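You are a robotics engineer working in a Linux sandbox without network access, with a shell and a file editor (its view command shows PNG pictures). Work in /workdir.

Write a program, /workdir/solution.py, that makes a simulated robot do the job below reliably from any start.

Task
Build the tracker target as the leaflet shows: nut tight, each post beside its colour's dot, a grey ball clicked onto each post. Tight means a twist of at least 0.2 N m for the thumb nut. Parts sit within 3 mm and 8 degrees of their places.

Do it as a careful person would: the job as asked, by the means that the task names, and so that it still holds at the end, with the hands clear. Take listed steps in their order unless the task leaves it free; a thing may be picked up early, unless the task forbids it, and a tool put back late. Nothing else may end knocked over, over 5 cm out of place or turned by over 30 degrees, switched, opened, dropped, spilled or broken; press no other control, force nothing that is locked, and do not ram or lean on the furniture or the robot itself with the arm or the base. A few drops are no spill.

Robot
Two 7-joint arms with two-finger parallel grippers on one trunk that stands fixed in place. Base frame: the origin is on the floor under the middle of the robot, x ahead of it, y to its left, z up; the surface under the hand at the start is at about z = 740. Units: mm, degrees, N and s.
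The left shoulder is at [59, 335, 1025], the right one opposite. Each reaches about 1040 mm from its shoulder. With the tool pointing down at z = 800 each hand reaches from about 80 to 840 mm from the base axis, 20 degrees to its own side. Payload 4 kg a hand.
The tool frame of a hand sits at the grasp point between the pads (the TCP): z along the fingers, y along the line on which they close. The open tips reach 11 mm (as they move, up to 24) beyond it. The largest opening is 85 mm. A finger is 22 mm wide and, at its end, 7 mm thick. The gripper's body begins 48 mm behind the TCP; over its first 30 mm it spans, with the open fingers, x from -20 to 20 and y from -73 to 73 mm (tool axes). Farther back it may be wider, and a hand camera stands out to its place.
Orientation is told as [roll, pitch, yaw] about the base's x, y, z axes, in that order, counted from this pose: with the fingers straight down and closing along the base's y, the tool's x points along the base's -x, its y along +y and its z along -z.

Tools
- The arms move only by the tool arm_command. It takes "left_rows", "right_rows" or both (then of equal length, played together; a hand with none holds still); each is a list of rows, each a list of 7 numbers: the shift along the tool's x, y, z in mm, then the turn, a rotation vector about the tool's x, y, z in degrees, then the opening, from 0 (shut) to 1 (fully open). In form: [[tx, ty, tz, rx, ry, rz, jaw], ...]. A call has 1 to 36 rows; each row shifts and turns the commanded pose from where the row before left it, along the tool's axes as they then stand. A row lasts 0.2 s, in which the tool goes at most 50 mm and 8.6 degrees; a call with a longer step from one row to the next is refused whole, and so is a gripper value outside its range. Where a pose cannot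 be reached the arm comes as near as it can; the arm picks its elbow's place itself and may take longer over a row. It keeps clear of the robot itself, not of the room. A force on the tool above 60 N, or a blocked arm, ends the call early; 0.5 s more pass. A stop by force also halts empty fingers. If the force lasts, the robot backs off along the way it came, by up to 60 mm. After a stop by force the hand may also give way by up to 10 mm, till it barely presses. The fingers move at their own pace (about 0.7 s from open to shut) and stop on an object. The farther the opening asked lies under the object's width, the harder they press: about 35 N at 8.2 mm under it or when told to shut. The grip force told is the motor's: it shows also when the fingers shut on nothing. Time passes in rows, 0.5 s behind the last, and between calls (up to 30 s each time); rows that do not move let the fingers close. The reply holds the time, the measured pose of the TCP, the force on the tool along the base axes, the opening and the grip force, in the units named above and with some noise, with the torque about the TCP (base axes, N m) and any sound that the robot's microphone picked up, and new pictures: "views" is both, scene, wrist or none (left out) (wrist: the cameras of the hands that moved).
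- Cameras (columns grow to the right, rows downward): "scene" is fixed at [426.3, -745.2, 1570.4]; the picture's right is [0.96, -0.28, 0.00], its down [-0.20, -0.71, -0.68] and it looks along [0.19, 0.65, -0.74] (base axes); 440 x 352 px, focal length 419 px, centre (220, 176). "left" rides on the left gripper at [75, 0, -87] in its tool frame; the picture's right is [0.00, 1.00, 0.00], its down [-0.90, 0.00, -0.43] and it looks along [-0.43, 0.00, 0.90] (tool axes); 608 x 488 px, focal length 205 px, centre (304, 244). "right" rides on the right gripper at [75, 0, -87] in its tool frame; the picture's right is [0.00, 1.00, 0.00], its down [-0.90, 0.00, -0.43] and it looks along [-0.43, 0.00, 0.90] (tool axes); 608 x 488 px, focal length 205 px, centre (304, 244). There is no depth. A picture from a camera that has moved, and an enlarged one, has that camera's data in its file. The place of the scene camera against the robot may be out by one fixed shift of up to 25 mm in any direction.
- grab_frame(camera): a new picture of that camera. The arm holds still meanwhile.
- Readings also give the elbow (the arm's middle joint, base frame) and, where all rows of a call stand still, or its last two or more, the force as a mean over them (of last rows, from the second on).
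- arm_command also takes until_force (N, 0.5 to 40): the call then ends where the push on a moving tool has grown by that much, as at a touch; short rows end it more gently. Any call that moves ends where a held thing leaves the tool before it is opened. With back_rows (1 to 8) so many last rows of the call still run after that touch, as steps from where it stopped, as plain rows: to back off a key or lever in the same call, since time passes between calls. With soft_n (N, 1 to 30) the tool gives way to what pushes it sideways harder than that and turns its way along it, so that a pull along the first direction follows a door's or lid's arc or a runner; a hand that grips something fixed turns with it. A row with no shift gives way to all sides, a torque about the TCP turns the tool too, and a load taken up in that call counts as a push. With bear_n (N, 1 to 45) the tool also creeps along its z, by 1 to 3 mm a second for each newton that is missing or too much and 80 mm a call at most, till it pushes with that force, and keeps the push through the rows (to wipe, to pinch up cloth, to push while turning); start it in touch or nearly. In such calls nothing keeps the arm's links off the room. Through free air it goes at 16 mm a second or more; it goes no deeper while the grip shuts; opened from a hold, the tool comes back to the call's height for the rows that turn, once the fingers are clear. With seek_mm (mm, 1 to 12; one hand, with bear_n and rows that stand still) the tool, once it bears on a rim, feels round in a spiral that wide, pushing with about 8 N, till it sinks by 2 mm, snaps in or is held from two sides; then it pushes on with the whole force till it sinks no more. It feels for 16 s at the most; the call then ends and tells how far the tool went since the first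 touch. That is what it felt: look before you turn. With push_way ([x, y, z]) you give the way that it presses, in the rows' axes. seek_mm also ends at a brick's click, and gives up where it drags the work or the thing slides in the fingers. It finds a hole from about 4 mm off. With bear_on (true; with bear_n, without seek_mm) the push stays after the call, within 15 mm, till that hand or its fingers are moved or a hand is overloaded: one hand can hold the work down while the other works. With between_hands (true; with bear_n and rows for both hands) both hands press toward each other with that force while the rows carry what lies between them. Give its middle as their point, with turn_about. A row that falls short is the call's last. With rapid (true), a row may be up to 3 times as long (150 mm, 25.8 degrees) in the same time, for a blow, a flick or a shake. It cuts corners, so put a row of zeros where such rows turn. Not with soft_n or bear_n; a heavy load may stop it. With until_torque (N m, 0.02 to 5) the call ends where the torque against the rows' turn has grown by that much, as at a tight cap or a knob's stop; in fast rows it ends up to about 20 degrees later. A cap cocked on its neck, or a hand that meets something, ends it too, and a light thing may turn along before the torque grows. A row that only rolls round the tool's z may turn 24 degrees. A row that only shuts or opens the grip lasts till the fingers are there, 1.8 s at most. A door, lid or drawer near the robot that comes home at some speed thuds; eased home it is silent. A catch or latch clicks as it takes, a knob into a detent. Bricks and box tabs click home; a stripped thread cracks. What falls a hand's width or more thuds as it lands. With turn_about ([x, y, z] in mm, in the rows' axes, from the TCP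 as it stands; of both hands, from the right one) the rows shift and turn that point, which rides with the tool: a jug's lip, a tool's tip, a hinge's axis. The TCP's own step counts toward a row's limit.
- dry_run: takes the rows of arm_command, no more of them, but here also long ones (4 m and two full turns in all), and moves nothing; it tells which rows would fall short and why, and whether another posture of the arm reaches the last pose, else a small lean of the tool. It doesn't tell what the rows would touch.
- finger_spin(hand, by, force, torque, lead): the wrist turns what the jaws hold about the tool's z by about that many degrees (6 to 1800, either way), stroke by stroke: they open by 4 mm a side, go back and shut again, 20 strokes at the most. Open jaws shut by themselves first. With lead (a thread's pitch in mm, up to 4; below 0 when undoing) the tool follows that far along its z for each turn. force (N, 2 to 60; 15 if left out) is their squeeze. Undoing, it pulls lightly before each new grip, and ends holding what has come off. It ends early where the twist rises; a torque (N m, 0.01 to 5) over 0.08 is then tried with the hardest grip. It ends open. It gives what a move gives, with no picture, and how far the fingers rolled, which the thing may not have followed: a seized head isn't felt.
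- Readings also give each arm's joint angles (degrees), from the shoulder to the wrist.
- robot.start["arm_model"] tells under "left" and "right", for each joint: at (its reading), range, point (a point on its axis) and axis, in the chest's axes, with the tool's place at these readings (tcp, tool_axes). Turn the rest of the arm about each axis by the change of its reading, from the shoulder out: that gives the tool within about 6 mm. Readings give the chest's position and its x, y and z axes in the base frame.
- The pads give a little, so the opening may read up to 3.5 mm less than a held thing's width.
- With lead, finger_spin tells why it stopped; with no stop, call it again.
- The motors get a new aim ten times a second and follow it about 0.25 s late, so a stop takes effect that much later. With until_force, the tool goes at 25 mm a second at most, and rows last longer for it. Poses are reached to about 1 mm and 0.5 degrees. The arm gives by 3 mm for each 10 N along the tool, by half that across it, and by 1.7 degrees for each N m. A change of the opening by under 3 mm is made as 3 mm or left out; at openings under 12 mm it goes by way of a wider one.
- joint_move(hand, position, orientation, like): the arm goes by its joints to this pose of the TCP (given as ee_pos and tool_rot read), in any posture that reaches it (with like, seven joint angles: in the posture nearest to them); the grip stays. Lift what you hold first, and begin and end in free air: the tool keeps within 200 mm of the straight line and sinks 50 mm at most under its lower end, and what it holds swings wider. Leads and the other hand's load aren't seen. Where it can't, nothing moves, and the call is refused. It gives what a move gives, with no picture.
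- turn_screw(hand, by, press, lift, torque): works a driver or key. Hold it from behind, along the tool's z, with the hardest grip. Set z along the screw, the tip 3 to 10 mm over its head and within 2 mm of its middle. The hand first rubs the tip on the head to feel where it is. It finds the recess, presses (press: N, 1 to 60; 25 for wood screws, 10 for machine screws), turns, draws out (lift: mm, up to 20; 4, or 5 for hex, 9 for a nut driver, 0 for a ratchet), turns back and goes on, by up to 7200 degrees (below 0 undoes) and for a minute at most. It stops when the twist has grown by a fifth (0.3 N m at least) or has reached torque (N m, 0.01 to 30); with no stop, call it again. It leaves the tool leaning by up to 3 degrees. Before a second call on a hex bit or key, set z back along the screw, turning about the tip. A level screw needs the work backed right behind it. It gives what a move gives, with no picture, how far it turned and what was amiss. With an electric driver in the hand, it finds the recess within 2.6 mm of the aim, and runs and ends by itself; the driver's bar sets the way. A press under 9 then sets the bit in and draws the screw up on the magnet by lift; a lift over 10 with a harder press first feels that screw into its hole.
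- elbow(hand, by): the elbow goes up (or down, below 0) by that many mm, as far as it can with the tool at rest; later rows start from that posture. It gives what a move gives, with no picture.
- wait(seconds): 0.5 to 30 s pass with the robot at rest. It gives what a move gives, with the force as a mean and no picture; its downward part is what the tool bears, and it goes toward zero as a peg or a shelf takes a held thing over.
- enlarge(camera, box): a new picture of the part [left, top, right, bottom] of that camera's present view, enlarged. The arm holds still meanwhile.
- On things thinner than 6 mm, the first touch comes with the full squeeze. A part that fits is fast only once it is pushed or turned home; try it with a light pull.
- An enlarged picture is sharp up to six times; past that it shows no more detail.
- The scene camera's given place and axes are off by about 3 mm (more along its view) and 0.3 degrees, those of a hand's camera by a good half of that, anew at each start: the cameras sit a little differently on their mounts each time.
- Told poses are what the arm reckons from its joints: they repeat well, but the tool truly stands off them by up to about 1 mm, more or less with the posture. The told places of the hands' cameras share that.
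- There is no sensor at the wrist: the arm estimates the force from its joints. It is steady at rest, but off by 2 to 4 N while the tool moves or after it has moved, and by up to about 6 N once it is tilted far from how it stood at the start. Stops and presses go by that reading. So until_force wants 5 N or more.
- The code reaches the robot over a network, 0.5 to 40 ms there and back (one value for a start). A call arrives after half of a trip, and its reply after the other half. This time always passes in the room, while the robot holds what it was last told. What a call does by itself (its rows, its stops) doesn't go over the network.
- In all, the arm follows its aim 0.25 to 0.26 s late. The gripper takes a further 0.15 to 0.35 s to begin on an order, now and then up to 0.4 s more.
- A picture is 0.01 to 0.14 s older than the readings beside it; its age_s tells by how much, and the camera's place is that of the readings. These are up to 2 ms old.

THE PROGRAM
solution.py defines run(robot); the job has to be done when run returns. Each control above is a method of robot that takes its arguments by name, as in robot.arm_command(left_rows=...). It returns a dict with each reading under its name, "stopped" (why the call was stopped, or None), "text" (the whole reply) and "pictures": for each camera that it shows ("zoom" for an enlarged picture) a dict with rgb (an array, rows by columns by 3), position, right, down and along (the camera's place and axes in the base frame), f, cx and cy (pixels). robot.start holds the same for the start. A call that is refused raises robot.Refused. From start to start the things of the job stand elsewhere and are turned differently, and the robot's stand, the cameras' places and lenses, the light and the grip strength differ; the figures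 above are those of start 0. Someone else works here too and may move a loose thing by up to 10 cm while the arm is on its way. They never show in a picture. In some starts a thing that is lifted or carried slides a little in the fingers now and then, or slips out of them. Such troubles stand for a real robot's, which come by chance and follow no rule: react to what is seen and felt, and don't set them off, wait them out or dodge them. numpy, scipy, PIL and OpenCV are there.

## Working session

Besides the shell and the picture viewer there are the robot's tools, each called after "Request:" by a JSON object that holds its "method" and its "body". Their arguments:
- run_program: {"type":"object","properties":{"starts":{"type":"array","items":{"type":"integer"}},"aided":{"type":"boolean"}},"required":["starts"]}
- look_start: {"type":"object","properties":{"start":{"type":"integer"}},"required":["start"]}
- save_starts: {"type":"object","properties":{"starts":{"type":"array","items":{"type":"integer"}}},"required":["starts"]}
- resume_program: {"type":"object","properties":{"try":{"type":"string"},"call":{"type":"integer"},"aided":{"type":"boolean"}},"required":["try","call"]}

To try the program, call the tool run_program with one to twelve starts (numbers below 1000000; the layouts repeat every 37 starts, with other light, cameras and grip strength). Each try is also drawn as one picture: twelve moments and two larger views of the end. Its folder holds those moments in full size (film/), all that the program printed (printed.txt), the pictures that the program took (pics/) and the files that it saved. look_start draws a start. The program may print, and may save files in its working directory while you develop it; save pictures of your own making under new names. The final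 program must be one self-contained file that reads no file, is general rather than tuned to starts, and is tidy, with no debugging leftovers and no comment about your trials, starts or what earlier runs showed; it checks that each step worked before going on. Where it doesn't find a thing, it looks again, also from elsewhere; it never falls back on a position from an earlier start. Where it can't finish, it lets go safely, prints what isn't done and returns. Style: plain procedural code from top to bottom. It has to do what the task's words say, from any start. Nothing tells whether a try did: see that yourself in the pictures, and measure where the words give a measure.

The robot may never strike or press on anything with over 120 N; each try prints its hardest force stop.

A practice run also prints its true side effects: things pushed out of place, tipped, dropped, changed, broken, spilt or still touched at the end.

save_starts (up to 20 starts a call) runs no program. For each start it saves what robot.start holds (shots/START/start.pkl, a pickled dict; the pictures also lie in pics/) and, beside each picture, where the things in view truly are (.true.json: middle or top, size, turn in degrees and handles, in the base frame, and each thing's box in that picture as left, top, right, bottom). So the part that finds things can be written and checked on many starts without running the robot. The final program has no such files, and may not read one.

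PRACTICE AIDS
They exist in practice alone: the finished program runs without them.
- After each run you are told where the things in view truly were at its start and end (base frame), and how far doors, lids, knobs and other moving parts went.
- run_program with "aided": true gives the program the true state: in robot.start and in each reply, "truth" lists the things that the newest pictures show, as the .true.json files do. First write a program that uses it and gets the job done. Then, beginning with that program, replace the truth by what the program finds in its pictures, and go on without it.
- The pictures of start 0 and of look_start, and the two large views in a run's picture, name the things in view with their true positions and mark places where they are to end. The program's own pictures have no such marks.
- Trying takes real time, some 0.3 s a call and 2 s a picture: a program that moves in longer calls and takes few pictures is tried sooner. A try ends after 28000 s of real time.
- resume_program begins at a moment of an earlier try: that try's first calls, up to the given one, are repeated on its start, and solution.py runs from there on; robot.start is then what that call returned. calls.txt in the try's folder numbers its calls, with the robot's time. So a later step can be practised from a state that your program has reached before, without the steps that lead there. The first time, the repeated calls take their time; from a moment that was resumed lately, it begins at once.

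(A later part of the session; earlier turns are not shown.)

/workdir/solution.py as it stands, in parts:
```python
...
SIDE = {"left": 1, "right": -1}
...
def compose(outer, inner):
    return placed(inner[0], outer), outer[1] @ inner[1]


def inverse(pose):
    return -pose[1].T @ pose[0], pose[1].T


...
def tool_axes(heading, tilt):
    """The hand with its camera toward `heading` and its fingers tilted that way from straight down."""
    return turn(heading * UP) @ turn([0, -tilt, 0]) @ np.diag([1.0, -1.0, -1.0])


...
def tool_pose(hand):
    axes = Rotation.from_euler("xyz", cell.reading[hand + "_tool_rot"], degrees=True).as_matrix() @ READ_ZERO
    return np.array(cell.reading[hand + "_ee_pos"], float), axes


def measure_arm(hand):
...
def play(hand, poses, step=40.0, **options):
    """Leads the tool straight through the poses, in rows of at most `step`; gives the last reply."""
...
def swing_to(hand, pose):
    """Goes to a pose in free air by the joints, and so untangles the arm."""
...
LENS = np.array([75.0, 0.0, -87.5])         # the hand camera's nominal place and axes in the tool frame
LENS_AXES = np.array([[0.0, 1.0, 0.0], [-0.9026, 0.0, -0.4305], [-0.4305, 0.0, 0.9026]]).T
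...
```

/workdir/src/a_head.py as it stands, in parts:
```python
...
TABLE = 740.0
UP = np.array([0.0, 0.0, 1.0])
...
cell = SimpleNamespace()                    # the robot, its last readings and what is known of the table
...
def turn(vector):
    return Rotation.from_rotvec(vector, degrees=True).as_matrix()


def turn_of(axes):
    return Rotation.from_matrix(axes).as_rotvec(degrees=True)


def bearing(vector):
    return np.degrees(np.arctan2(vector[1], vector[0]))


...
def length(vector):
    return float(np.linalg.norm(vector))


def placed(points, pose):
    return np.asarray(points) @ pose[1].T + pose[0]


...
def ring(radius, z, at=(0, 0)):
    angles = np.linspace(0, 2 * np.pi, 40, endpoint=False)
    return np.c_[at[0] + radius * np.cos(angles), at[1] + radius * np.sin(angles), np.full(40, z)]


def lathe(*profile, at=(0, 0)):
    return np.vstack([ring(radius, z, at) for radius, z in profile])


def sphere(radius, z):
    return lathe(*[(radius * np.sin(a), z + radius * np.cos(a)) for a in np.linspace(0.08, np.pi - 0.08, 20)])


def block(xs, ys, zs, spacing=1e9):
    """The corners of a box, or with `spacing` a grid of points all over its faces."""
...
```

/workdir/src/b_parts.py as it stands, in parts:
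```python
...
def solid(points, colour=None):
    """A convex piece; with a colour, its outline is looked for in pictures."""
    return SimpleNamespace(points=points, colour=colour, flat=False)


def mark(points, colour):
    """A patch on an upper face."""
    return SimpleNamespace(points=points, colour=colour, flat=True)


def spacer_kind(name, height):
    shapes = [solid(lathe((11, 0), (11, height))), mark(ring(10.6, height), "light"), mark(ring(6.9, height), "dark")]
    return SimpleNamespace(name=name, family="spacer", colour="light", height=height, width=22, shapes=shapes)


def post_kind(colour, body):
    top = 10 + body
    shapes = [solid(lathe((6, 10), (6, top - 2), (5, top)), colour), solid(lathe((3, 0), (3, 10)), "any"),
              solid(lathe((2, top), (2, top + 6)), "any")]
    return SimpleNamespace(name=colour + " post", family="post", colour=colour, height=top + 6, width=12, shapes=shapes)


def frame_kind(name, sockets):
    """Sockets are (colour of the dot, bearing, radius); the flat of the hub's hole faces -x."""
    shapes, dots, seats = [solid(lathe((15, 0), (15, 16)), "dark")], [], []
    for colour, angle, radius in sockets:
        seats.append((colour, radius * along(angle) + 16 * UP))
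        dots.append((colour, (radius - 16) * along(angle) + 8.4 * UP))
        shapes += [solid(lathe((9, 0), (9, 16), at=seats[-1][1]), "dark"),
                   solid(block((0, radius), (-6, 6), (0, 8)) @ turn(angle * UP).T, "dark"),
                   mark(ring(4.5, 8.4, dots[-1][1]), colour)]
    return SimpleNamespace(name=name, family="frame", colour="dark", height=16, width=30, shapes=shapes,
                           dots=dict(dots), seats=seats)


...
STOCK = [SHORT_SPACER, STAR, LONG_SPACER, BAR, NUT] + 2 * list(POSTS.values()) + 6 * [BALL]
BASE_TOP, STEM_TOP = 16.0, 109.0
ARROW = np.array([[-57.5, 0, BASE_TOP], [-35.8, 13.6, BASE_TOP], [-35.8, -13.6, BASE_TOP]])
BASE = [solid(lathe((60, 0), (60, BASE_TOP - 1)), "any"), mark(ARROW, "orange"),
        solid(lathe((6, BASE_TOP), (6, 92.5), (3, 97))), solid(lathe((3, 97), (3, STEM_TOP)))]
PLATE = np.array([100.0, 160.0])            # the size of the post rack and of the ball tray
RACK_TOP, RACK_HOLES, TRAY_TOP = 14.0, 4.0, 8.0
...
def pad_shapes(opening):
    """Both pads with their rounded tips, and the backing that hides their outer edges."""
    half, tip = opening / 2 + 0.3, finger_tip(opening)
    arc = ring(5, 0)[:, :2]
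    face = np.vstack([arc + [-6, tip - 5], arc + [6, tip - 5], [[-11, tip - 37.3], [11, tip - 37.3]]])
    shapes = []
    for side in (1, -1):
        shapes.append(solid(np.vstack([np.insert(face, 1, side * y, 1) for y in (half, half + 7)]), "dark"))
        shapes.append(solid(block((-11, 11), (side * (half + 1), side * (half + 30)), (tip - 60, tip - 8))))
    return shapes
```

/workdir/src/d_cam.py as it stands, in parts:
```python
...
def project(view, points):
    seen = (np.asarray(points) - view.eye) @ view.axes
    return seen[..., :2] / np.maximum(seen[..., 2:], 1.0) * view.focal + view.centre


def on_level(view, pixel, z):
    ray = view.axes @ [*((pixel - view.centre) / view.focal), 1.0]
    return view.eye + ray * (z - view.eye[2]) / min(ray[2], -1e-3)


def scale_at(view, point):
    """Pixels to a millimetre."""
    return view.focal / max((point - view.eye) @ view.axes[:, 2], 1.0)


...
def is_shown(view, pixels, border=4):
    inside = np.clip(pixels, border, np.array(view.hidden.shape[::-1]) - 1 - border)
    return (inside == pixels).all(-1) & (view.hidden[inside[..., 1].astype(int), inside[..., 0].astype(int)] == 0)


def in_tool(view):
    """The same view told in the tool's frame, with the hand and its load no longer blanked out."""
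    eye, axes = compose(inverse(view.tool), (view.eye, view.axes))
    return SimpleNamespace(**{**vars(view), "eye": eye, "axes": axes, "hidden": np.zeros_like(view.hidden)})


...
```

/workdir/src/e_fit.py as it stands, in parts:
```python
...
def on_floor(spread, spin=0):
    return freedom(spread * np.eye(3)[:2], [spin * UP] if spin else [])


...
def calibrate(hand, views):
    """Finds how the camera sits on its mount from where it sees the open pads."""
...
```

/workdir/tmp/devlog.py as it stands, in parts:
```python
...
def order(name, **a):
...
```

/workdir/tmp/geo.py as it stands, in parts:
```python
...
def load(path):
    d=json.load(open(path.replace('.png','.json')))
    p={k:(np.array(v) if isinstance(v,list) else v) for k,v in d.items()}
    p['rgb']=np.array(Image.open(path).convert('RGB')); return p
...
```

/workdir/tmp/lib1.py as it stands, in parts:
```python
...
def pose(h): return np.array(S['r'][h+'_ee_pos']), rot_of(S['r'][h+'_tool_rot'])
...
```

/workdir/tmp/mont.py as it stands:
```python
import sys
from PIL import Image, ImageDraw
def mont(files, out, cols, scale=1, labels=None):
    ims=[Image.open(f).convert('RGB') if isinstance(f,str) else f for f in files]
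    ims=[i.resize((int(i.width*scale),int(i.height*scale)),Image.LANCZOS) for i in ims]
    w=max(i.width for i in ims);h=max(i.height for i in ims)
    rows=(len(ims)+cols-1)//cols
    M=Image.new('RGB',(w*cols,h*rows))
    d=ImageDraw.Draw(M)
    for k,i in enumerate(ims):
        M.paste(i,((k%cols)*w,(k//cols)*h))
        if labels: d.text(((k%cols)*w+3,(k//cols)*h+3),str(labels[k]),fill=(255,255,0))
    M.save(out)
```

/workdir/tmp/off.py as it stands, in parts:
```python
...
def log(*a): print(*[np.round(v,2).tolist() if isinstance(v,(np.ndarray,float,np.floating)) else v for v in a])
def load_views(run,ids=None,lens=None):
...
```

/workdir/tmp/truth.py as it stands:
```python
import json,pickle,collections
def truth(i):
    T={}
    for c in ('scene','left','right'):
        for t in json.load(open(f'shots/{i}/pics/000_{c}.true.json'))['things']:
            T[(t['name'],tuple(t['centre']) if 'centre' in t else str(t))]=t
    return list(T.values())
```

View /workdir/tmp/a.png

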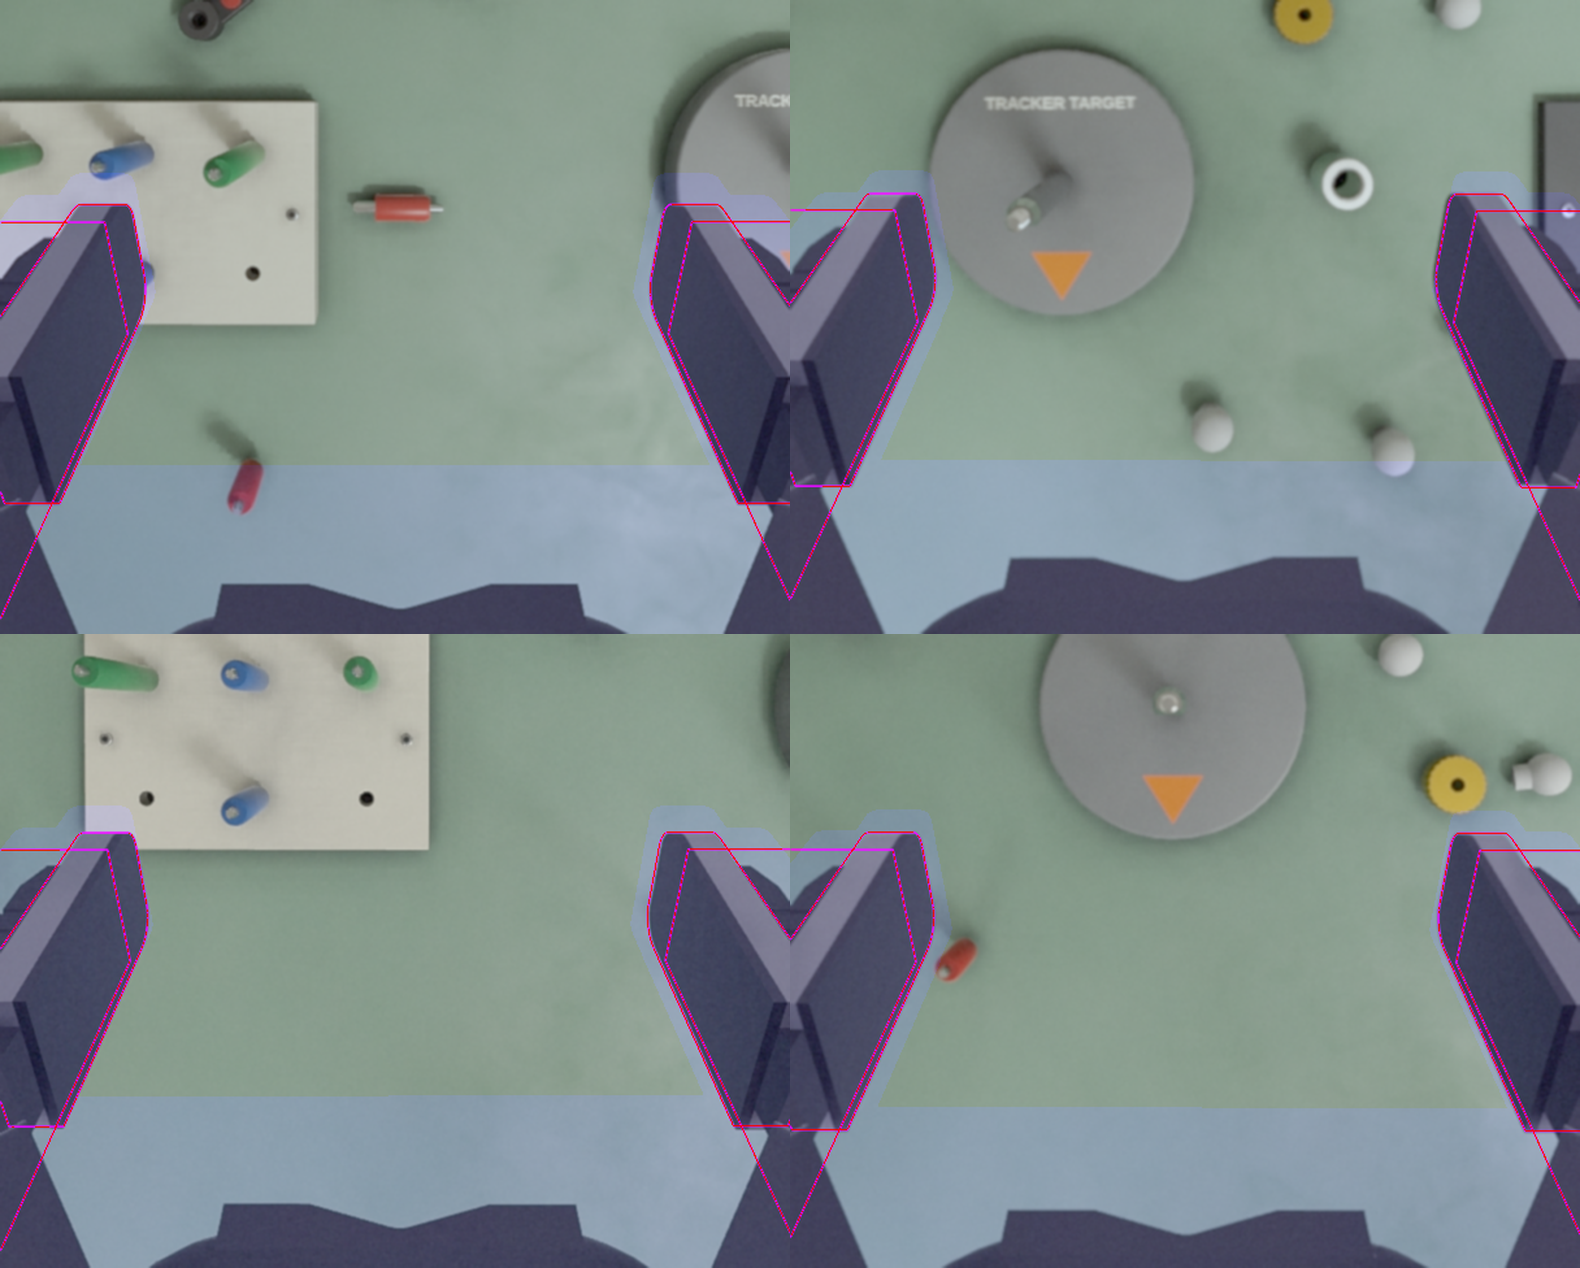

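```bash
cd /workdir; python - <<'E'
exec(open('/workdir/tmp/off.py').read())
for run in ['010_start33','010_start22']:
    D=pickle.load(open(f'runs/{run}/views.pkl','rb'))
    V=load_views(run)
    for v,d in zip(V,D):
        t=in_tool(v)
        extra=''
        if v.focal>500:
            cell.arms[v.hand].lens=np.zeros(3); extra=calibrate(v.hand,[v]).pose[0]
        log(v.id,v.hand,d['reading']['time'],t.eye,turn_of(LENS_AXES.T@t.axes),d['pic'].get('age_s'),extra)
print(D[0]['pic'].keys(),D[0]['reading'].keys())
E
```

```text
4 left 15.6 [74.94, 0.12, -87.69] [0.08, -0.02, 0.02] 0.05 
6 left 17.2 [74.85, -0.26, -87.85] [0.1, 0.04, 0.01] 0.04 
7 left 17.2 [74.8, -0.26, -87.99] [0.13, 0.05, 0.01] 0.04 [-3.05, -1.71, 2.3]
9 left 19.1 [74.97, 0.65, -87.68] [0.05, 0.08, 0.09] 0.04 
10 left 19.1 [74.79, 1.15, -87.77] [0.04, 0.12, 0.18] 0.04 [-3.15, -0.32, 2.54]
12 left 20.7 [75.15, 0.23, -87.77] [0.05, 0.01, 0.02] 0.05 
15 right 23.4 [74.1, -0.27, -87.36] [0.1, 0.01, 0.02] 0.02 
17 right 24.9 [74.47, -0.21, -87.93] [0.07, 0.03, -0.04] 0.03 
18 right 24.9 [74.46, -0.31, -88.16] [0.15, 0.04, -0.05] 0.02 [-1.48, -0.18, 0.45]
20 right 26.7 [74.64, -0.14, -87.4] [0.07, 0.0, -0.07] 0.04 
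21 right 26.7 [74.68, -0.24, -87.49] [0.07, -0.03, -0.11] 0.02 [-1.39, -0.22, 1.18]
23 right 28.6 [74.05, -0.34, -87.56] [-0.01, 0.03, -0.07] 0.04 
24 right 28.6 [73.61, -0.54, -87.33] [-0.03, 0.0, -0.12] 0.04 [-2.65, -0.42, 1.06]
26 right 30.1 [74.56, -0.62, -87.21] [-0.02, 0.05, -0.06] 0.05 
28 right 32.7 [74.0, 0.11, -87.7] [0.09, 0.03, 0.05] 0.04 
4 left 16.6 [75.2, -0.06, -87.66] [0.05, -0.02, 0.15] 0.04 
6 left 17.9 [75.32, -0.45, -87.91] [0.03, -0.01, 0.03] 0.03 
7 left 17.9 [75.09, -0.65, -88.13] [0.06, -0.01, 0.01] 0.03 [0.92, -2.04, -1.03]
9 left 19.8 [75.31, 0.06, -87.69] [0.01, 0.03, 0.09] 0.02 
10 left 19.8 [75.22, 0.36, -87.73] [0.01, 0.06, 0.14] 0.03 [1.0, -1.02, -0.78]
12 left 21.2 [75.37, -0.47, -87.55] [-0.07, -0.08, 0.08] 0.03 
15 right 24.0 [75.79, -0.34, -87.56] [0.04, 0.03, 0.09] 0.04 
17 right 25.4 [75.92, -0.47, -87.04] [0.07, -0.01, 0.02] 0.03 
18 right 25.4 [75.87, -0.87, -86.95] [0.14, -0.04, -0.01] 0.02 [0.12, -3.13, 5.0]
20 right 27.2 [75.92, -0.56, -86.85] [-0.02, 0.05, 0.07] 0.04 
21 right 27.2 [75.73, -1.06, -86.94] [-0.01, 0.01, 0.01] 0.02 [-0.22, -3.23, 4.8]
23 right 29.0 [75.64, -0.51, -86.71] [0.01, 0.03, 0.07] 0.04 
24 right 29.0 [75.28, -0.91, -86.88] [0.02, -0.02, -0.01] 0.03 [-0.68, -3.14, 4.89]
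26 right 30.4 [76.01, -0.42, -87.24] [-0.03, 0.01, 0.07] 0.04 
28 right 32.3 [76.1, -0.51, -87.6] [0.01, -0.03, 0.06] 0.02 
dict_keys(['position', 'right', 'down', 'along', 'f', 'cx', 'cy', 'age_s']) dict_keys(['stopped', 'time', 'left_ee_pos', 'left_tool_rot', 'left_force', 'left_wrist_torque', 'left_width', 'left_grasp_force', 'left_joint angles', 'left_elbow', 'right_ee_pos', 'right_tool_rot', 'right_force', 'right_wrist_torque', 'right_width', 'right_grasp_force', 'right_joint angles', 'right_elbow', "left joints allow a turn about the tool's z of", 'chest position', 'chest axes'])
```

```bash
cd /workdir; python - <<'E'
exec(open('/workdir/tmp/off.py').read())
for k in range(0,37,4):
    s=pickle.load(open(f'shots/{k}/start.pkl','rb')); cell.reading=s
    o=[]
    for h in SIDE:
        p=s['pictures'][h]; e,a=compose(inverse(tool_pose(h)),(np.array(p['position']),np.column_stack([p['right'],p['down'],p['along']])))
        o+=[e,turn_of(LENS_AXES.T@a),p['f']]
    log(k,*o)
E
cat > tmp/mk.sh <<'E'
#!/bin/bash
# usage: mk.sh runfile  -> dev build with logging
cd /workdir; cat src/[a-y]_*.py tmp/devlog.py "$@" > solution.py; python -m py_compile solution.py && wc -l solution.py
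E
chmod +x tmp/mk.sh
cat > tmp/r1.py <<'E'
def run(robot):
    cell.robot, cell.reading = robot, robot.start
    cell.arms = {hand: measure_arm(hand) for hand in SIDE}
    h='right'
    swing_to(h, (np.array([450., -300, 900]), tool_axes(0, 0)))
    for d in ([0,200,0],[0,0,-60],[20,0,0],[0,0,-20],[0,1,0],[0,-.5,0],[.5,0,0],[-.5,0,0],[0,0,-5],[100,-100,40],[0,0,-40]):
        p=cell.arms[h].aim; q=(p[0]+d,p[1])
        _play=play(h,[q]); tr=[tool_pose(h)[0]-q[0]]
        for i in range(2):
            pic=order('enlarge',camera=h,box=[194,220,414,396])['pictures']['zoom']
            A=np.column_stack([pic['right'],pic['down'],pic['along']])@LENS_AXES.T
            tr.append(np.array(pic['position'])-A@LENS-q[0])
        for i in range(3):
            order('wait',seconds=.5); tr.append(tool_pose(h)[0]-q[0])
        pic=order('enlarge',camera=h,box=[194,220,414,396])['pictures']['zoom']
        A=np.column_stack([pic['right'],pic['down'],pic['along']])@LENS_AXES.T
        tr.append(np.array(pic['position'])-A@LENS-q[0])
        log('##',d,*tr)
E
tmp/mk.sh tmp/r1.py
```

```text
0 [75.1, 0.15, -87.5] [0.01, 0.01, 0.06] 205.2 [74.25, 0.4, -87.73] [0.05, -0.02, 0.07] 205.2
4 [75.2, 0.05, -87.4] [-0.02, 0.04, 0.07] 205.2 [75.85, -0.55, -87.43] [-0.02, 0.01, 0.0] 205.2
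8 [75.2, -0.27, -87.9] [-0.04, 0.08, 0.1] 205.2 [75.85, 0.33, -87.43] [0.01, 0.05, 0.03] 205.2
12 [75.25, 0.37, -87.53] [0.05, 0.04, 0.05] 205.2 [75.3, 0.7, -87.3] [-0.01, 0.07, 0.03] 205.2
16 [75.19, 0.15, -87.66] [0.05, 0.09, 0.03] 205.2 [75.55, 0.82, -87.73] [0.06, 0.02, 0.07] 205.2
20 [75.1, -0.23, -87.6] [0.05, 0.07, -0.07] 205.2 [75.65, -0.67, -87.43] [0.04, 0.07, -0.01] 205.2
24 [75.0, -0.47, -88.0] [0.04, -0.05, -0.01] 205.2 [75.2, -0.77, -87.56] [0.09, -0.03, 0.04] 205.2
28 [75.15, -0.1, -87.83] [0.11, 0.05, 0.03] 205.2 [74.85, 1.05, -87.13] [0.06, -0.0, -0.03] 205.2
32 [75.0, 0.1, -87.8] [-0.05, -0.02, -0.13] 205.2 [74.0, -0.4, -87.4] [-0.09, 0.05, -0.12] 205.2
36 [74.9, -0.3, -87.6] [-0.01, 0.02, 0.07] 205.2 [75.95, -0.2, -87.53] [-0.01, -0.03, 0.07] 205.2
509 solution.py
```

Request:
{"method": "run_program", "body": {"starts": [22]}}

```text
start 22: the program ran to its end; ended at 52 s after 78 calls; force stops 0; side effects: target foot is still touched; picture: runs/011_start22/film.png
truly, at the start (base frame, mm): short spacer middle [456.0, 144.0, 750.0], turned 44.0 degrees; four-armed star middle [725.0, 189.0, 748.0], turned 164.0 degrees; long spacer middle [709.0, -149.0, 755.0], turned -129.0 degrees; two-armed bar middle [698.0, 10.0, 748.0], turned 11.0 degrees; long post middle [587.0, 205.0, 784.0], turned -90.0 degrees; medium post middle [533.0, 155.0, 774.0], turned -90.0 degrees; short post middle [400.0, 33.0, 760.0], turned 154.0 degrees; medium post middle [587.0, 155.0, 774.0], turned -90.0 degrees; long post middle [587.0, 105.0, 784.0], turned -90.0 degrees; short post middle [432.0, 218.0, 760.0], turned 9.0 degrees; thumb nut middle [588.0, -269.0, 747.0], turned 20.0 degrees; marker ball middle [406.0, -282.0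, 752.0], turned -150.0 degrees; marker ball middle [524.0, -320.0, 752.0], turned -43.0 degrees; marker ball middle [356.0, -447.0, 752.0], turned 18.0 degrees; marker ball middle [629.0, -319.0, 752.0], turned -74.0 degrees; marker ball middle [552.0, -403.0, 760.0], turned -16.0 degrees
truly, at the end (base frame, mm): short spacer middle [456.0, 144.0, 750.0], turned 44.0 degrees; four-armed star middle [725.0, 189.0, 748.0], turned 164.0 degrees; long spacer middle [709.0, -149.0, 755.0], turned -129.0 degrees; two-armed bar middle [698.0, 10.0, 748.0], turned 11.0 degrees; long post middle [587.0, 205.0, 784.0], turned -90.0 degrees; medium post middle [533.0, 155.0, 774.0], turned -90.0 degrees; short post middle [400.0, 33.0, 760.0], turned 154.0 degrees; medium post middle [587.0, 155.0, 774.0], turned -90.0 degrees; long post middle [587.0, 105.0, 784.0], turned -90.0 degrees; short post middle [432.0, 218.0, 760.0], turned 9.0 degrees; thumb nut middle [588.0, -269.0, 747.0], turned 20.0 degrees; marker ball middle [406.0, -282.0, 752.0], turned -150.0 degrees; marker ball middle [524.0, -320.0, 752.0], turned -43.0 degrees; marker ball middle [356.0, -447.0, 752.0], turned 18.0 degrees; marker ball middle [629.0, -319.0, 752.0], turned -74.0 degrees; marker ball middle [552.0, -403.0, 760.0], turned -16.0 degrees
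```

```bash
cd /workdir; grep '##' runs/011_start22/log.txt
```

```text
## [0, 200, 0] [0.1, 0.7, -0.4] [1.38, 1.31, -0.81] [1.39, 1.36, -0.81] [0.1, 0.0, -0.4] [0.1, 0.0, -0.4] [0.1, 0.0, -0.4] [1.4, 0.63, -0.54]
## [0, 0, -60] [-0.1, -0.2, -0.2] [1.09, 0.53, -0.24] [0.99, 0.52, -0.24] [-0.1, -0.2, 0.2] [-0.2, -0.2, 0.1] [-0.2, -0.3, 0.1] [1.13, 0.46, 0.14]
## [20, 0, 0] [-0.3, -0.4, -0.7] [0.98, -0.21, -0.44] [1.45, 0.12, -0.09] [0.3, 0.2, -0.1] [0.4, 0.2, -0.1] [0.4, 0.2, -0.1] [1.31, 0.52, -0.04]
## [0, 0, -20] [0.1, -0.3, 0.3] [1.39, 0.28, 0.29] [1.31, 0.4, 0.27] [-0.1, 0.4, 0.2] [-0.1, 0.4, 0.2] [-0.1, 0.4, 0.2] [1.03, 0.81, 0.14]
## [0, 1, 0] [-0.1, -0.6, 0.2] [0.8, -0.16, 0.06] [0.8, -0.16, 0.06] [-0.1, -0.6, 0.2] [-0.1, -0.6, 0.2] [-0.1, -0.6, 0.2] [0.8, -0.15, 0.06]
## [0, -0.5, 0] [-0.1, -0.1, 0.2] [0.8, 0.25, 0.06] [0.8, 0.25, 0.06] [-0.1, -0.1, 0.2] [-0.1, -0.1, 0.2] [-0.1, -0.1, 0.2] [0.8, 0.34, 0.06]
## [0.5, 0, 0] [0.1, 0.5, 0.4] [1.21, 0.61, 0.27] [1.21, 0.61, 0.26] [0.1, 0.5, 0.4] [0.1, 0.6, 0.4] [0.1, 0.5, 0.4] [1.11, 0.61, 0.26]
## [-0.5, 0, 0] [0.1, 0.0, 0.4] [1.36, 0.33, 0.32] [1.48, 0.33, 0.4] [0.2, 0.0, 0.2] [0.3, 0.1, 0.3] [0.3, 0.1, 0.2] [1.31, 0.4, 0.16]
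## [0, 0, -5] [-0.4, -0.2, -0.1] [0.81, 0.39, 0.17] [0.82, 0.39, 0.17] [-0.2, -0.2, 0.2] [-0.2, -0.2, 0.1] [-0.2, -0.2, 0.1] [1.03, 0.41, 0.35]
## [100, -100, 40] [-3.5, 3.9, -0.2] [-2.57, 4.48, -0.27] [-2.45, 4.47, -0.29] [-3.3, 3.7, -0.1] [-3.4, 3.5, -0.2] [-3.4, 3.4, -0.2] [-2.32, 3.67, -0.29]
## [0, 0, -40] [-3.8, 9.5, 24.1] [-2.39, 9.96, 24.08] [-2.38, 10.04, 24.07] [-3.6, 9.7, 23.6] [-3.6, 9.7, 23.6] [-3.3, 9.8, 23.6] [-2.2, 10.25, 23.42]
```

```bash
cd /workdir; sed -i 's|half, tip = opening / 2 + 0.3, finger_tip(opening)|half, tip = opening / 2, finger_tip(opening)|' src/b_parts.py
cat > src/f_find.py <<'E'
# ---------------------------------------------------------------- the table and what is on it

MAP_CORNER, MAP_SIZE = np.array([200, -800]), np.array([1000, 1600])     # height maps, 1 mm to a cell


def map_cells(points):
    index = np.clip(np.rint(np.asarray(points)[..., :2] - MAP_CORNER).astype(int), 0, MAP_SIZE - 1)
    return index[..., 0], index[..., 1]


def height_map(pieces):
    """How high above the table these convex pieces reach."""
    heights = np.zeros(MAP_SIZE, np.uint8)
    for points in sorted(pieces, key=lambda points: points[:, 2].max()):
        hull = cv2.convexHull(np.column_stack(map_cells(points)[::-1]).astype(np.int32))
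        cv2.fillConvexPoly(heights, hull, int(np.clip(round(points[:, 2].max() - TABLE), 0, 255)))
    return heights


def disc(radius):
    return cv2.getStructuringElement(cv2.MORPH_ELLIPSE, (2 * radius + 1, 2 * radius + 1))


def pieces_of(shapes, pose):
    return [placed(shape.points, pose) for shape in shapes if not shape.flat]


def middle_of(kind, pose):
    return placed([0, 0, kind.middle], pose)


def blobs(view, colour, least, most):
    """The outlines, in pixels, of the patches of a colour whose area in mm2 lies between the two."""
    mask = cv2.morphologyEx((view.maps[colour] > 0.5).astype(np.uint8), cv2.MORPH_CLOSE, disc(1))
    for contour in cv2.findContours(mask * (1 - view.hidden), cv2.RETR_LIST, cv2.CHAIN_APPROX_NONE)[0]:
        if len(contour) > 7 and cv2.contourArea(contour, oriented=True) < 0:
            hull = cv2.convexHull(contour)[:, 0].astype(float)
            flat = np.array([on_level(view, pixel, TABLE + 12)[:2] for pixel in hull], np.float32)
            if least < cv2.contourArea(flat) < most:
                yield hull


def centre_of(polygon):
    moments = cv2.moments(polygon.astype(np.float32))
    return np.array([moments["m10"], moments["m01"]]) / moments["m00"]


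def showing(views, point):
    return [view for view in views if is_shown(view, project(view, point), -15 * scale_at(view, point))]


def best_fit(views, shapes, poses, moves, span):
    results = [fit(seen_by, shapes, pose, moves, span) for pose in poses if (seen_by := showing(views, pose[0]))]
    return max(results, key=lambda result: result.share, default=SimpleNamespace(share=0))


def find_base(views):
    arrows = [on_level(view, centre_of(hull), TABLE + BASE_TOP) for view in views for hull in blobs(view, "orange", 200, 400)]
    guesses = [(arrow - turn(yaw * UP) @ ARROW.mean(0), turn(yaw * UP)) for arrow in arrows for yaw in range(0, 360, 20)]
    result = best_fit(views, BASE, guesses, on_floor(5, 10), 8)
    return result.pose if result.share > 0.5 else None


def bare_table(views, points):
    """Which points lie in front of bare table in some picture, so that nothing can be there."""
    bare = np.zeros(len(points), bool)
    for view in views:
        pixels = project(view, points)
        shown = is_shown(view, pixels, 1)
        bare[shown] |= view.maps["table"][pixels[shown, 1].astype(int), pixels[shown, 0].astype(int)]
    return bare


def map_scenery(views):
    """Maps what is too large to be a part: rack, tray and base, and other things as high as they might be."""
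    coarse = 4
    grid = np.stack(np.mgrid[:MAP_SIZE[0]:coarse, :MAP_SIZE[1]:coarse], -1) + MAP_CORNER + coarse / 2
    grid = np.insert(grid, 2, TABLE + 6, 2)
    bare = bare_table(views, grid.reshape(-1, 3)).reshape(grid.shape[:2]).astype(np.uint8)
    bare = cv2.morphologyEx(bare, cv2.MORPH_OPEN, disc(1))
    top = max(cv2.findContours(bare, cv2.RETR_EXTERNAL, cv2.CHAIN_APPROX_SIMPLE)[0], key=cv2.contourArea)
    table = cv2.fillConvexPoly(np.zeros_like(bare), cv2.convexHull(top), 1)
    count, labels = cv2.connectedComponents(cv2.morphologyEx(table * (1 - bare), cv2.MORPH_OPEN, disc(6)))
    floors, other, cell.rack = pieces_of(BASE[:1], cell.base), np.zeros_like(bare), None
    for label in range(1, count):
        points = grid[labels == label]
        plate = fit_plate(views, points)
        if plate is not None:
            floors.append(plate)
        elif length(points.mean(0) - cell.base[0]) > 40:
            other |= cv2.dilate((labels == label).astype(np.uint8), disc(2))
    standing = other > 0
    for z in range(10, 260, 10):
        other[standing] = z
        standing[standing] = ~bare_table(views, grid[standing] + z * UP)
    cell.table = np.kron(table, np.ones((coarse, coarse), np.uint8))
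    cell.floor = np.maximum(height_map(floors), np.kron(other, np.ones((coarse, coarse), np.uint8)))
    cell.strange = np.kron(other > 0, np.ones((coarse, coarse), bool))


def fit_plate(views, points):
    """The corners of the rack or the tray, if one of them covers these points."""
    centre, sides, angle = cv2.minAreaRect(points[:, :2].astype(np.float32))
    if abs(np.sort(sides) - PLATE).max() > 30:
        return None
    pose = np.array([*centre, TABLE]), turn((angle + 90 * (sides[0] > sides[1])) * UP)
    shades = [view.rgb[row, column].sum() for view in views for pixels in [project(view, points)]
              for column, row in pixels[is_shown(view, pixels)].astype(int)]
    top = RACK_TOP if np.median(shades) > 2.6 else TRAY_TOP
    corners = block(*np.outer(PLATE, [-0.5, 0.5]), (0, top))
    return placed(corners, fit(views, [solid(corners, "any")], pose, on_floor(8, 5), 12).pose)


def floor_under(view, pixel, above):
    """The point where a pixel's ray comes within `above` of what things can stand on, and that floor's height."""
    for floor in (BASE_TOP, RACK_TOP, TRAY_TOP, 0):
        point = on_level(view, pixel, TABLE + floor + above)
        if cell.floor[map_cells(point)] == floor and cell.table[map_cells(point)] and not cell.strange[map_cells(point)]:
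            yield point, floor


def stances(kind, view, hull):
    """The poses in which a round part could stand or lie to make this patch in the picture."""
    pixel = centre_of(hull)
    seen_at = kind.height if kind.family == "spacer" else kind.middle
    for above in {seen_at, seen_at - (RACK_TOP - RACK_HOLES) * (kind.family == "post")}:
        for point, floor in floor_under(view, pixel, above):
            if above == seen_at or floor == RACK_TOP:
                yield point - seen_at * UP, np.eye(3)
    flat = np.array([on_level(view, corner, TABLE + kind.width / 2)[:2] for corner in hull], np.float32)
    _, sides, angle = cv2.minAreaRect(flat)
    lengthwise = angle + 90 * (sides[1] > sides[0])
    for point, _ in floor_under(view, pixel, kind.width / 2):
        for direction in np.arange(0, 360, 180 if kind.family == "post" else 45) + lengthwise:
            axes = turn(direction * UP) @ turn([0, kind.lean, 0])
            yield point - kind.middle * axes[:, 2], axes


def is_upright(pose):
    return pose[1][2, 2] > 0.95


def fit_part(views, kind, pose, span):
    turns = kind.family == "frame" or not is_upright(pose)
    return fit(views, kind.shapes, pose, on_floor(span, 4 * span * turns), span, middle_of(kind, pose))


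def find_round(views, kinds):
    """Sightings of parts of these kinds, which are all of one colour."""
    sightings = []
    least, most = min(kind.width for kind in kinds) ** 2 / 3, max(kind.width * kind.height for kind in kinds) * 2.5
    for view in views:
        for hull in blobs(view, kinds[0].colour, least, most):
            if any(seen.share > 0.6 and cv2.pointPolygonTest(hull.astype(np.float32), project(
                    view, middle_of(seen.kind, seen.pose)).tolist(), False) > 0 for seen in sightings):
                continue
            results = []
            for kind in kinds:
                for pose in stances(kind, view, hull):
                    results.append(fit_part(showing(views, middle_of(kind, pose)), kind, pose, 5))
                    results[-1].kind = kind
            sightings += sorted(results, key=merit)[-1:]
    return sightings


def merit(sighting):
    return sighting.share + 0.05 * is_upright(sighting.pose)


def find_frames(views, kinds):
    """Sightings of the star and the bar, by their red and green dots."""
    dots = {colour: [point for view in views for hull in blobs(view, colour, 15, 110)
                     for point, _ in floor_under(view, centre_of(hull), 8.4)] for colour in ("red", "green")}
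    sightings = []
    for kind in kinds:
        between = kind.dots["green"] - kind.dots["red"]
        for red in dots["red"]:
            for green in dots["green"]:
                axes = turn((bearing(green - red) - bearing(between)) * UP)
                pose = red - axes @ kind.dots["red"], axes
                if length(placed(kind.dots["green"], pose) - green) < 7 and not any(
                        seen.share > 0.6 and length(seen.pose[0] - pose[0]) < 8 for seen in sightings):
                    sightings.append(fit_part(views, kind, pose, 4))
                    sightings[-1].kind = kind
    return sightings


def sight_parts(views, kinds):
    """All parts of these kinds that the pictures show, the clearest first."""
    sightings = []
    for colour in dict.fromkeys(kind.colour for kind in kinds):
        alike = list({kind.name: kind for kind in kinds if kind.colour == colour}.values())
        sightings += (find_frames if alike[0].family == "frame" else find_round)(views, alike)
    distinct = []
    for seen in sorted(sightings, key=merit, reverse=True):
        middle = middle_of(seen.kind, seen.pose)
        if seen.share > 0.3 and all(length((middle - middle_of(other.kind, other.pose))[:2]) > 14 for other in distinct):
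            distinct.append(seen)
    return distinct


E
python - <<'E'
s=open('/workdir/src/b_parts.py').read()
s=s.replace('''    return SimpleNamespace(name=name, family="spacer", colour="light", height=height, width=22, shapes=shapes)''','''    return part_kind(name, "spacer", "light", shapes, height / 2)''')
s=s.replace('''    return SimpleNamespace(name=colour + " post", family="post", colour=colour, height=top + 6, width=12, shapes=shapes)''','''    return part_kind(colour + " post", "post", colour, shapes, 10 + body / 2)''')
s=s.replace('''    return SimpleNamespace(name=name, family="frame", colour="dark", height=16, width=30, shapes=shapes,
                           dots=dict(dots), seats=seats)''','''    return part_kind(name, "frame", "dark", shapes, 8, dots=dict(dots), seats=seats)''')
a=s.index('NUT = '); b=s.index('STOCK')
s=s[:a]+'''NUT = part_kind("thumb nut", "nut", "brass", [solid(lathe((13, 3), (13, 15)), "brass"), solid(lathe((9, 0), (9, 3))),
                                              mark(ring(3, 15), "dark")], 9)
BALL = part_kind("ball", "ball", "grey", [solid(sphere(9.5, 14.5), "grey"), solid(lathe((5.5, 0), (5.5, 7)), "grey")],
                 14.5, lean=74)
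'''+s[b:]
s=s.replace('''def spacer_kind''','''def part_kind(name, family, colour, shapes, middle, lean=90, **more):
    """`middle` is the height of the body's middle, `lean` the tilt of its axis when the part lies on its side."""
    height = max(shape.points[:, 2].max() for shape in shapes)
    return SimpleNamespace(name=name, family=family, colour=colour, shapes=shapes, middle=middle, lean=lean,
                           height=round(height), width=2 * shapes[0].points[:, 0].max(), **more)


def spacer_kind''')
open('/workdir/src/b_parts.py','w').write(s)
s=open('/workdir/src/d_cam.py').read()
s=s.replace('''    inside = np.clip(pixels, border, np.array(view.hidden.shape[::-1]) - 1 - border)
    return (inside == pixels).all(-1) & (view.hidden[inside[..., 1].astype(int), inside[..., 0].astype(int)] == 0)''','''    last = np.array(view.hidden.shape[::-1]) - 1
    column, row = np.moveaxis(np.clip(pixels, 0, last).astype(int), -1, 0)
    return ((pixels >= border) & (pixels <= last - border)).all(-1) & (view.hidden[row, column] == 0)''')
open('/workdir/src/d_cam.py','w').write(s)
E
cat > tmp/t_survey.py <<'E'
exec(open('/workdir/tmp/off.py').read())
import time
NAMES={'four-armed star':'star','two-armed bar':'bar','long post':'green post','medium post':'blue post','short post':'red post','marker ball':'ball'}
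ims=[]
for run in sorted(glob.glob('runs/010_*')):
    run=os.path.basename(run); k=int(run.split('start')[1]); V=load_views(run); lens={}
    for h in SIDE:
        cell.arms[h].lens=np.zeros(3); calibrate(h,[v for v in V if v.focal>500 and v.hand==h]); lens[h]=cell.arms[h].lens
    V=[v for v in load_views(run,lens=lens) if v.focal<500]
    t0=time.time(); cell.base=find_base(V); t1=time.time(); map_scenery(V); t2=time.time()
    S=sight_parts(V,STOCK); t3=time.time()
    T=truth(k); out=[]; used=set()
    for s in S:
        c=placed([0,0,s.kind.height/2],s.pose)
        m=[(length(c-t['centre']),i) for i,t in enumerate(T) if NAMES.get(t['name'],t['name'])==s.kind.name]
        d,i=min(m)
        if d<15: used.add(i)
        out.append(f"{s.kind.name[:7]}:{s.share:.2f}/{s.hits}/{d:.0f}"+('' if is_upright(s.pose) else 'L')+(f'@{c[:2].round()}' if d>15 else ''))
    log(k,cell.base[0],bearing(cell.base[1][:,0]),'t',t1-t0,t2-t1,t3-t2); print('   ',' '.join(out)); print('    MISSED',[(T[i]['name'],T[i]['centre']) for i in range(len(T)) if i not in used])
    H=np.maximum(cell.floor,height_map([p for s in S for p in pieces_of(s.kind.shapes,s.pose)]))
    im=cv2.applyColorMap((255*np.sqrt(H/255)).astype(np.uint8),cv2.COLORMAP_TURBO)[...,::-1].copy(); im[cell.table==0]//=3
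    ims.append(Image.fromarray(im[::-1,::-1]))
mont(ims,'tmp/a.png',3,.35)
E
python tmp/t_survey.py
```

```text
0 [726.19, -94.2, 740.0] -1.96 t 1.52 0.23 7.25
    ball:0.85/35/1 ball:0.79/30/80@[ 770. -470.] ball:0.74/37/1 long sp:0.72/125/1 bar:0.71/177/3 blue po:0.68/34/1 ball:0.67/24/2 ball:0.64/25/1 red pos:0.61/23/1 thumb n:0.58/46/2 blue po:0.58/32/1 star:0.58/307/4 red pos:0.57/43/1 short s:0.57/65/1 ball:0.54/19/1 green p:0.54/36/1 green p:0.44/22/11 red pos:0.33/28/261L@[829.  -4.]
    MISSED []
13 [674.45, -146.44, 740.0] -3.44 t 2.04 0.23 7.51
    ball:0.88/30/1 ball:0.82/32/1 ball:0.79/23/2 ball:0.79/23/40@[ 673. -495.] thumb n:0.61/108/2 long sp:0.61/42/2 ball:0.57/23/2 star:0.56/280/0 red pos:0.55/18/2 ball:0.55/24/1 red pos:0.53/40/1 blue po:0.52/26/1 bar:0.51/161/3 short s:0.49/52/1 green p:0.47/28/1 blue po:0.44/19/1 green p:0.42/24/1 red pos:0.31/20/371L@[857. -34.] blue po:0.31/32/202L@[797. -13.]
    MISSED []
16 [574.54, 56.06, 740.0] -3.09 t 3.26 0.31 8.07
    ball:0.88/30/1 ball:0.85/35/154@[ 713. -267.] ball:0.83/30/1 ball:0.81/29/2 short s:0.70/47/1 ball:0.68/21/2 red pos:0.68/80/1L ball:0.62/42/1 thumb n:0.54/40/1 bar:0.53/115/6 star:0.53/254/2 blue po:0.51/53/1 long sp:0.46/76/1 green p:0.44/57/2 blue po:0.42/22/12 red pos:0.41/14/1 short s:0.46/23/147L@[602. 310.] green p:0.40/48/1 short s:0.45/22/126L@[602. 353.] red pos:0.34/22/325L@[739. -33.]
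    MISSED []
22 [576.27, -145.85, 740.0] -2.53 t 1.85 0.23 5.6
    ball:0.91/42/2 ball:0.85/29/2 ball:0.79/45/2 ball:0.74/23/65@[ 654. -379.] ball:0.71/24/2 short s:0.67/48/1 thumb n:0.62/84/3 bar:0.61/138/4 long sp:0.59/41/2 star:0.55/261/2 ball:0.49/31/2 red pos:0.49/17/1 blue po:0.48/52/2 green p:0.45/41/2 red pos:0.43/16/2 red pos:0.46/32/307L@[701. -28.] green p:0.40/55/2 blue po:0.39/22/1 red pos:0.39/23/364L@[795. 201.] blue po:0.34/28/171L@[755. 146.] blue po:0.34/36/136L@[699. 228.]
    MISSED []
24 [573.93, 6.39, 740.0] -4.04 t 1.27 0.34 10.18
    ball:0.89/31/1 ball:0.76/31/1 ball:0.69/33/1 ball:0.67/28/2 ball:0.66/50/79@[ 587. -344.] bar:0.61/132/4 star:0.54/281/4 long sp:0.52/46/1 ball:0.47/37/1 blue po:0.45/43/2 blue po:0.44/26/1 green p:0.41/58/2 red pos:0.41/13/1 red pos:0.40/14/1 short s:0.39/26/1 thumb n:0.43/20/6L green p:0.36/29/11 red pos:0.33/21/298L@[454. -29.] blue po:0.32/29/105L@[682. 271.]
    MISSED []
33 [674.42, 56.12, 740.0] -3.84 t 1.61 0.28 11.0
    thumb n:0.66/50/2 blue po:0.65/26/3 star:0.64/280/4 red pos:0.61/19/3 ball:0.58/41/2 ball:0.56/40/2 short s:0.54/36/3 ball:0.53/20/47@[ 659. -283.] green p:0.52/30/2 ball:0.48/26/2 long sp:0.46/54/1 ball:0.46/18/2 ball:0.46/34/2 green p:0.46/27/1 red pos:0.41/14/2 blue po:0.41/21/12 bar:0.39/118/2 ball:0.33/20/498L@[930. 220.] red pos:0.33/32/294L@[ 562. -116.]
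    MISSED []
34 [575.06, -145.09, 740.0] -4.05 t 1.64 0.27 10.15
    ball:0.88/28/1 ball:0.86/30/47@[ 714. -408.] ball:0.87/20/1L ball:0.81/30/0 ball:0.78/36/0 ball:0.77/53/1 thumb n:0.67/56/1 short s:0.62/56/1 bar:0.60/147/3 red pos:0.57/20/1 long sp:0.57/68/0 star:0.55/260/3 green p:0.49/46/1 red pos:0.49/18/1 blue po:0.47/27/1 blue po:0.46/50/1 green p:0.43/59/1 blue po:0.45/40/158L@[736. 202.] red pos:0.38/19/250@[680. 238.] red pos:0.31/10/435@[ 692. -305.]
    MISSED []Traceback (most recent call last):
  File "/workdir/tmp/t_survey.py", line 10, in <module>
    t0=time.time(); cell.base=find_base(V); t1=time.time(); map_scenery(V); t2=time.time()
                                                            ~~~~~~~~~~~^^^
  File "/workdir/src/f_find.py", line 84, in map_scenery
    floors, other, cell.rack = pieces_of(BASE[:1], cell.base), np.zeros_like(bare), None
                               ~~~~~~~~~^^^^^^^^^^^^^^^^^^^^^
  File "/workdir/src/f_find.py", line 25, in pieces_of
    return [placed(shape.points, pose) for shape in shapes if not shape.flat]
            ~~~~~~^^^^^^^^^^^^^^^^^^^^
  File "/workdir/src/a_head.py", line 52, in placed
    return np.asarray(points) @ pose[1].T + pose[0]
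                                ~~~~^^^
TypeError: 'NoneType' object is not subscriptable
```

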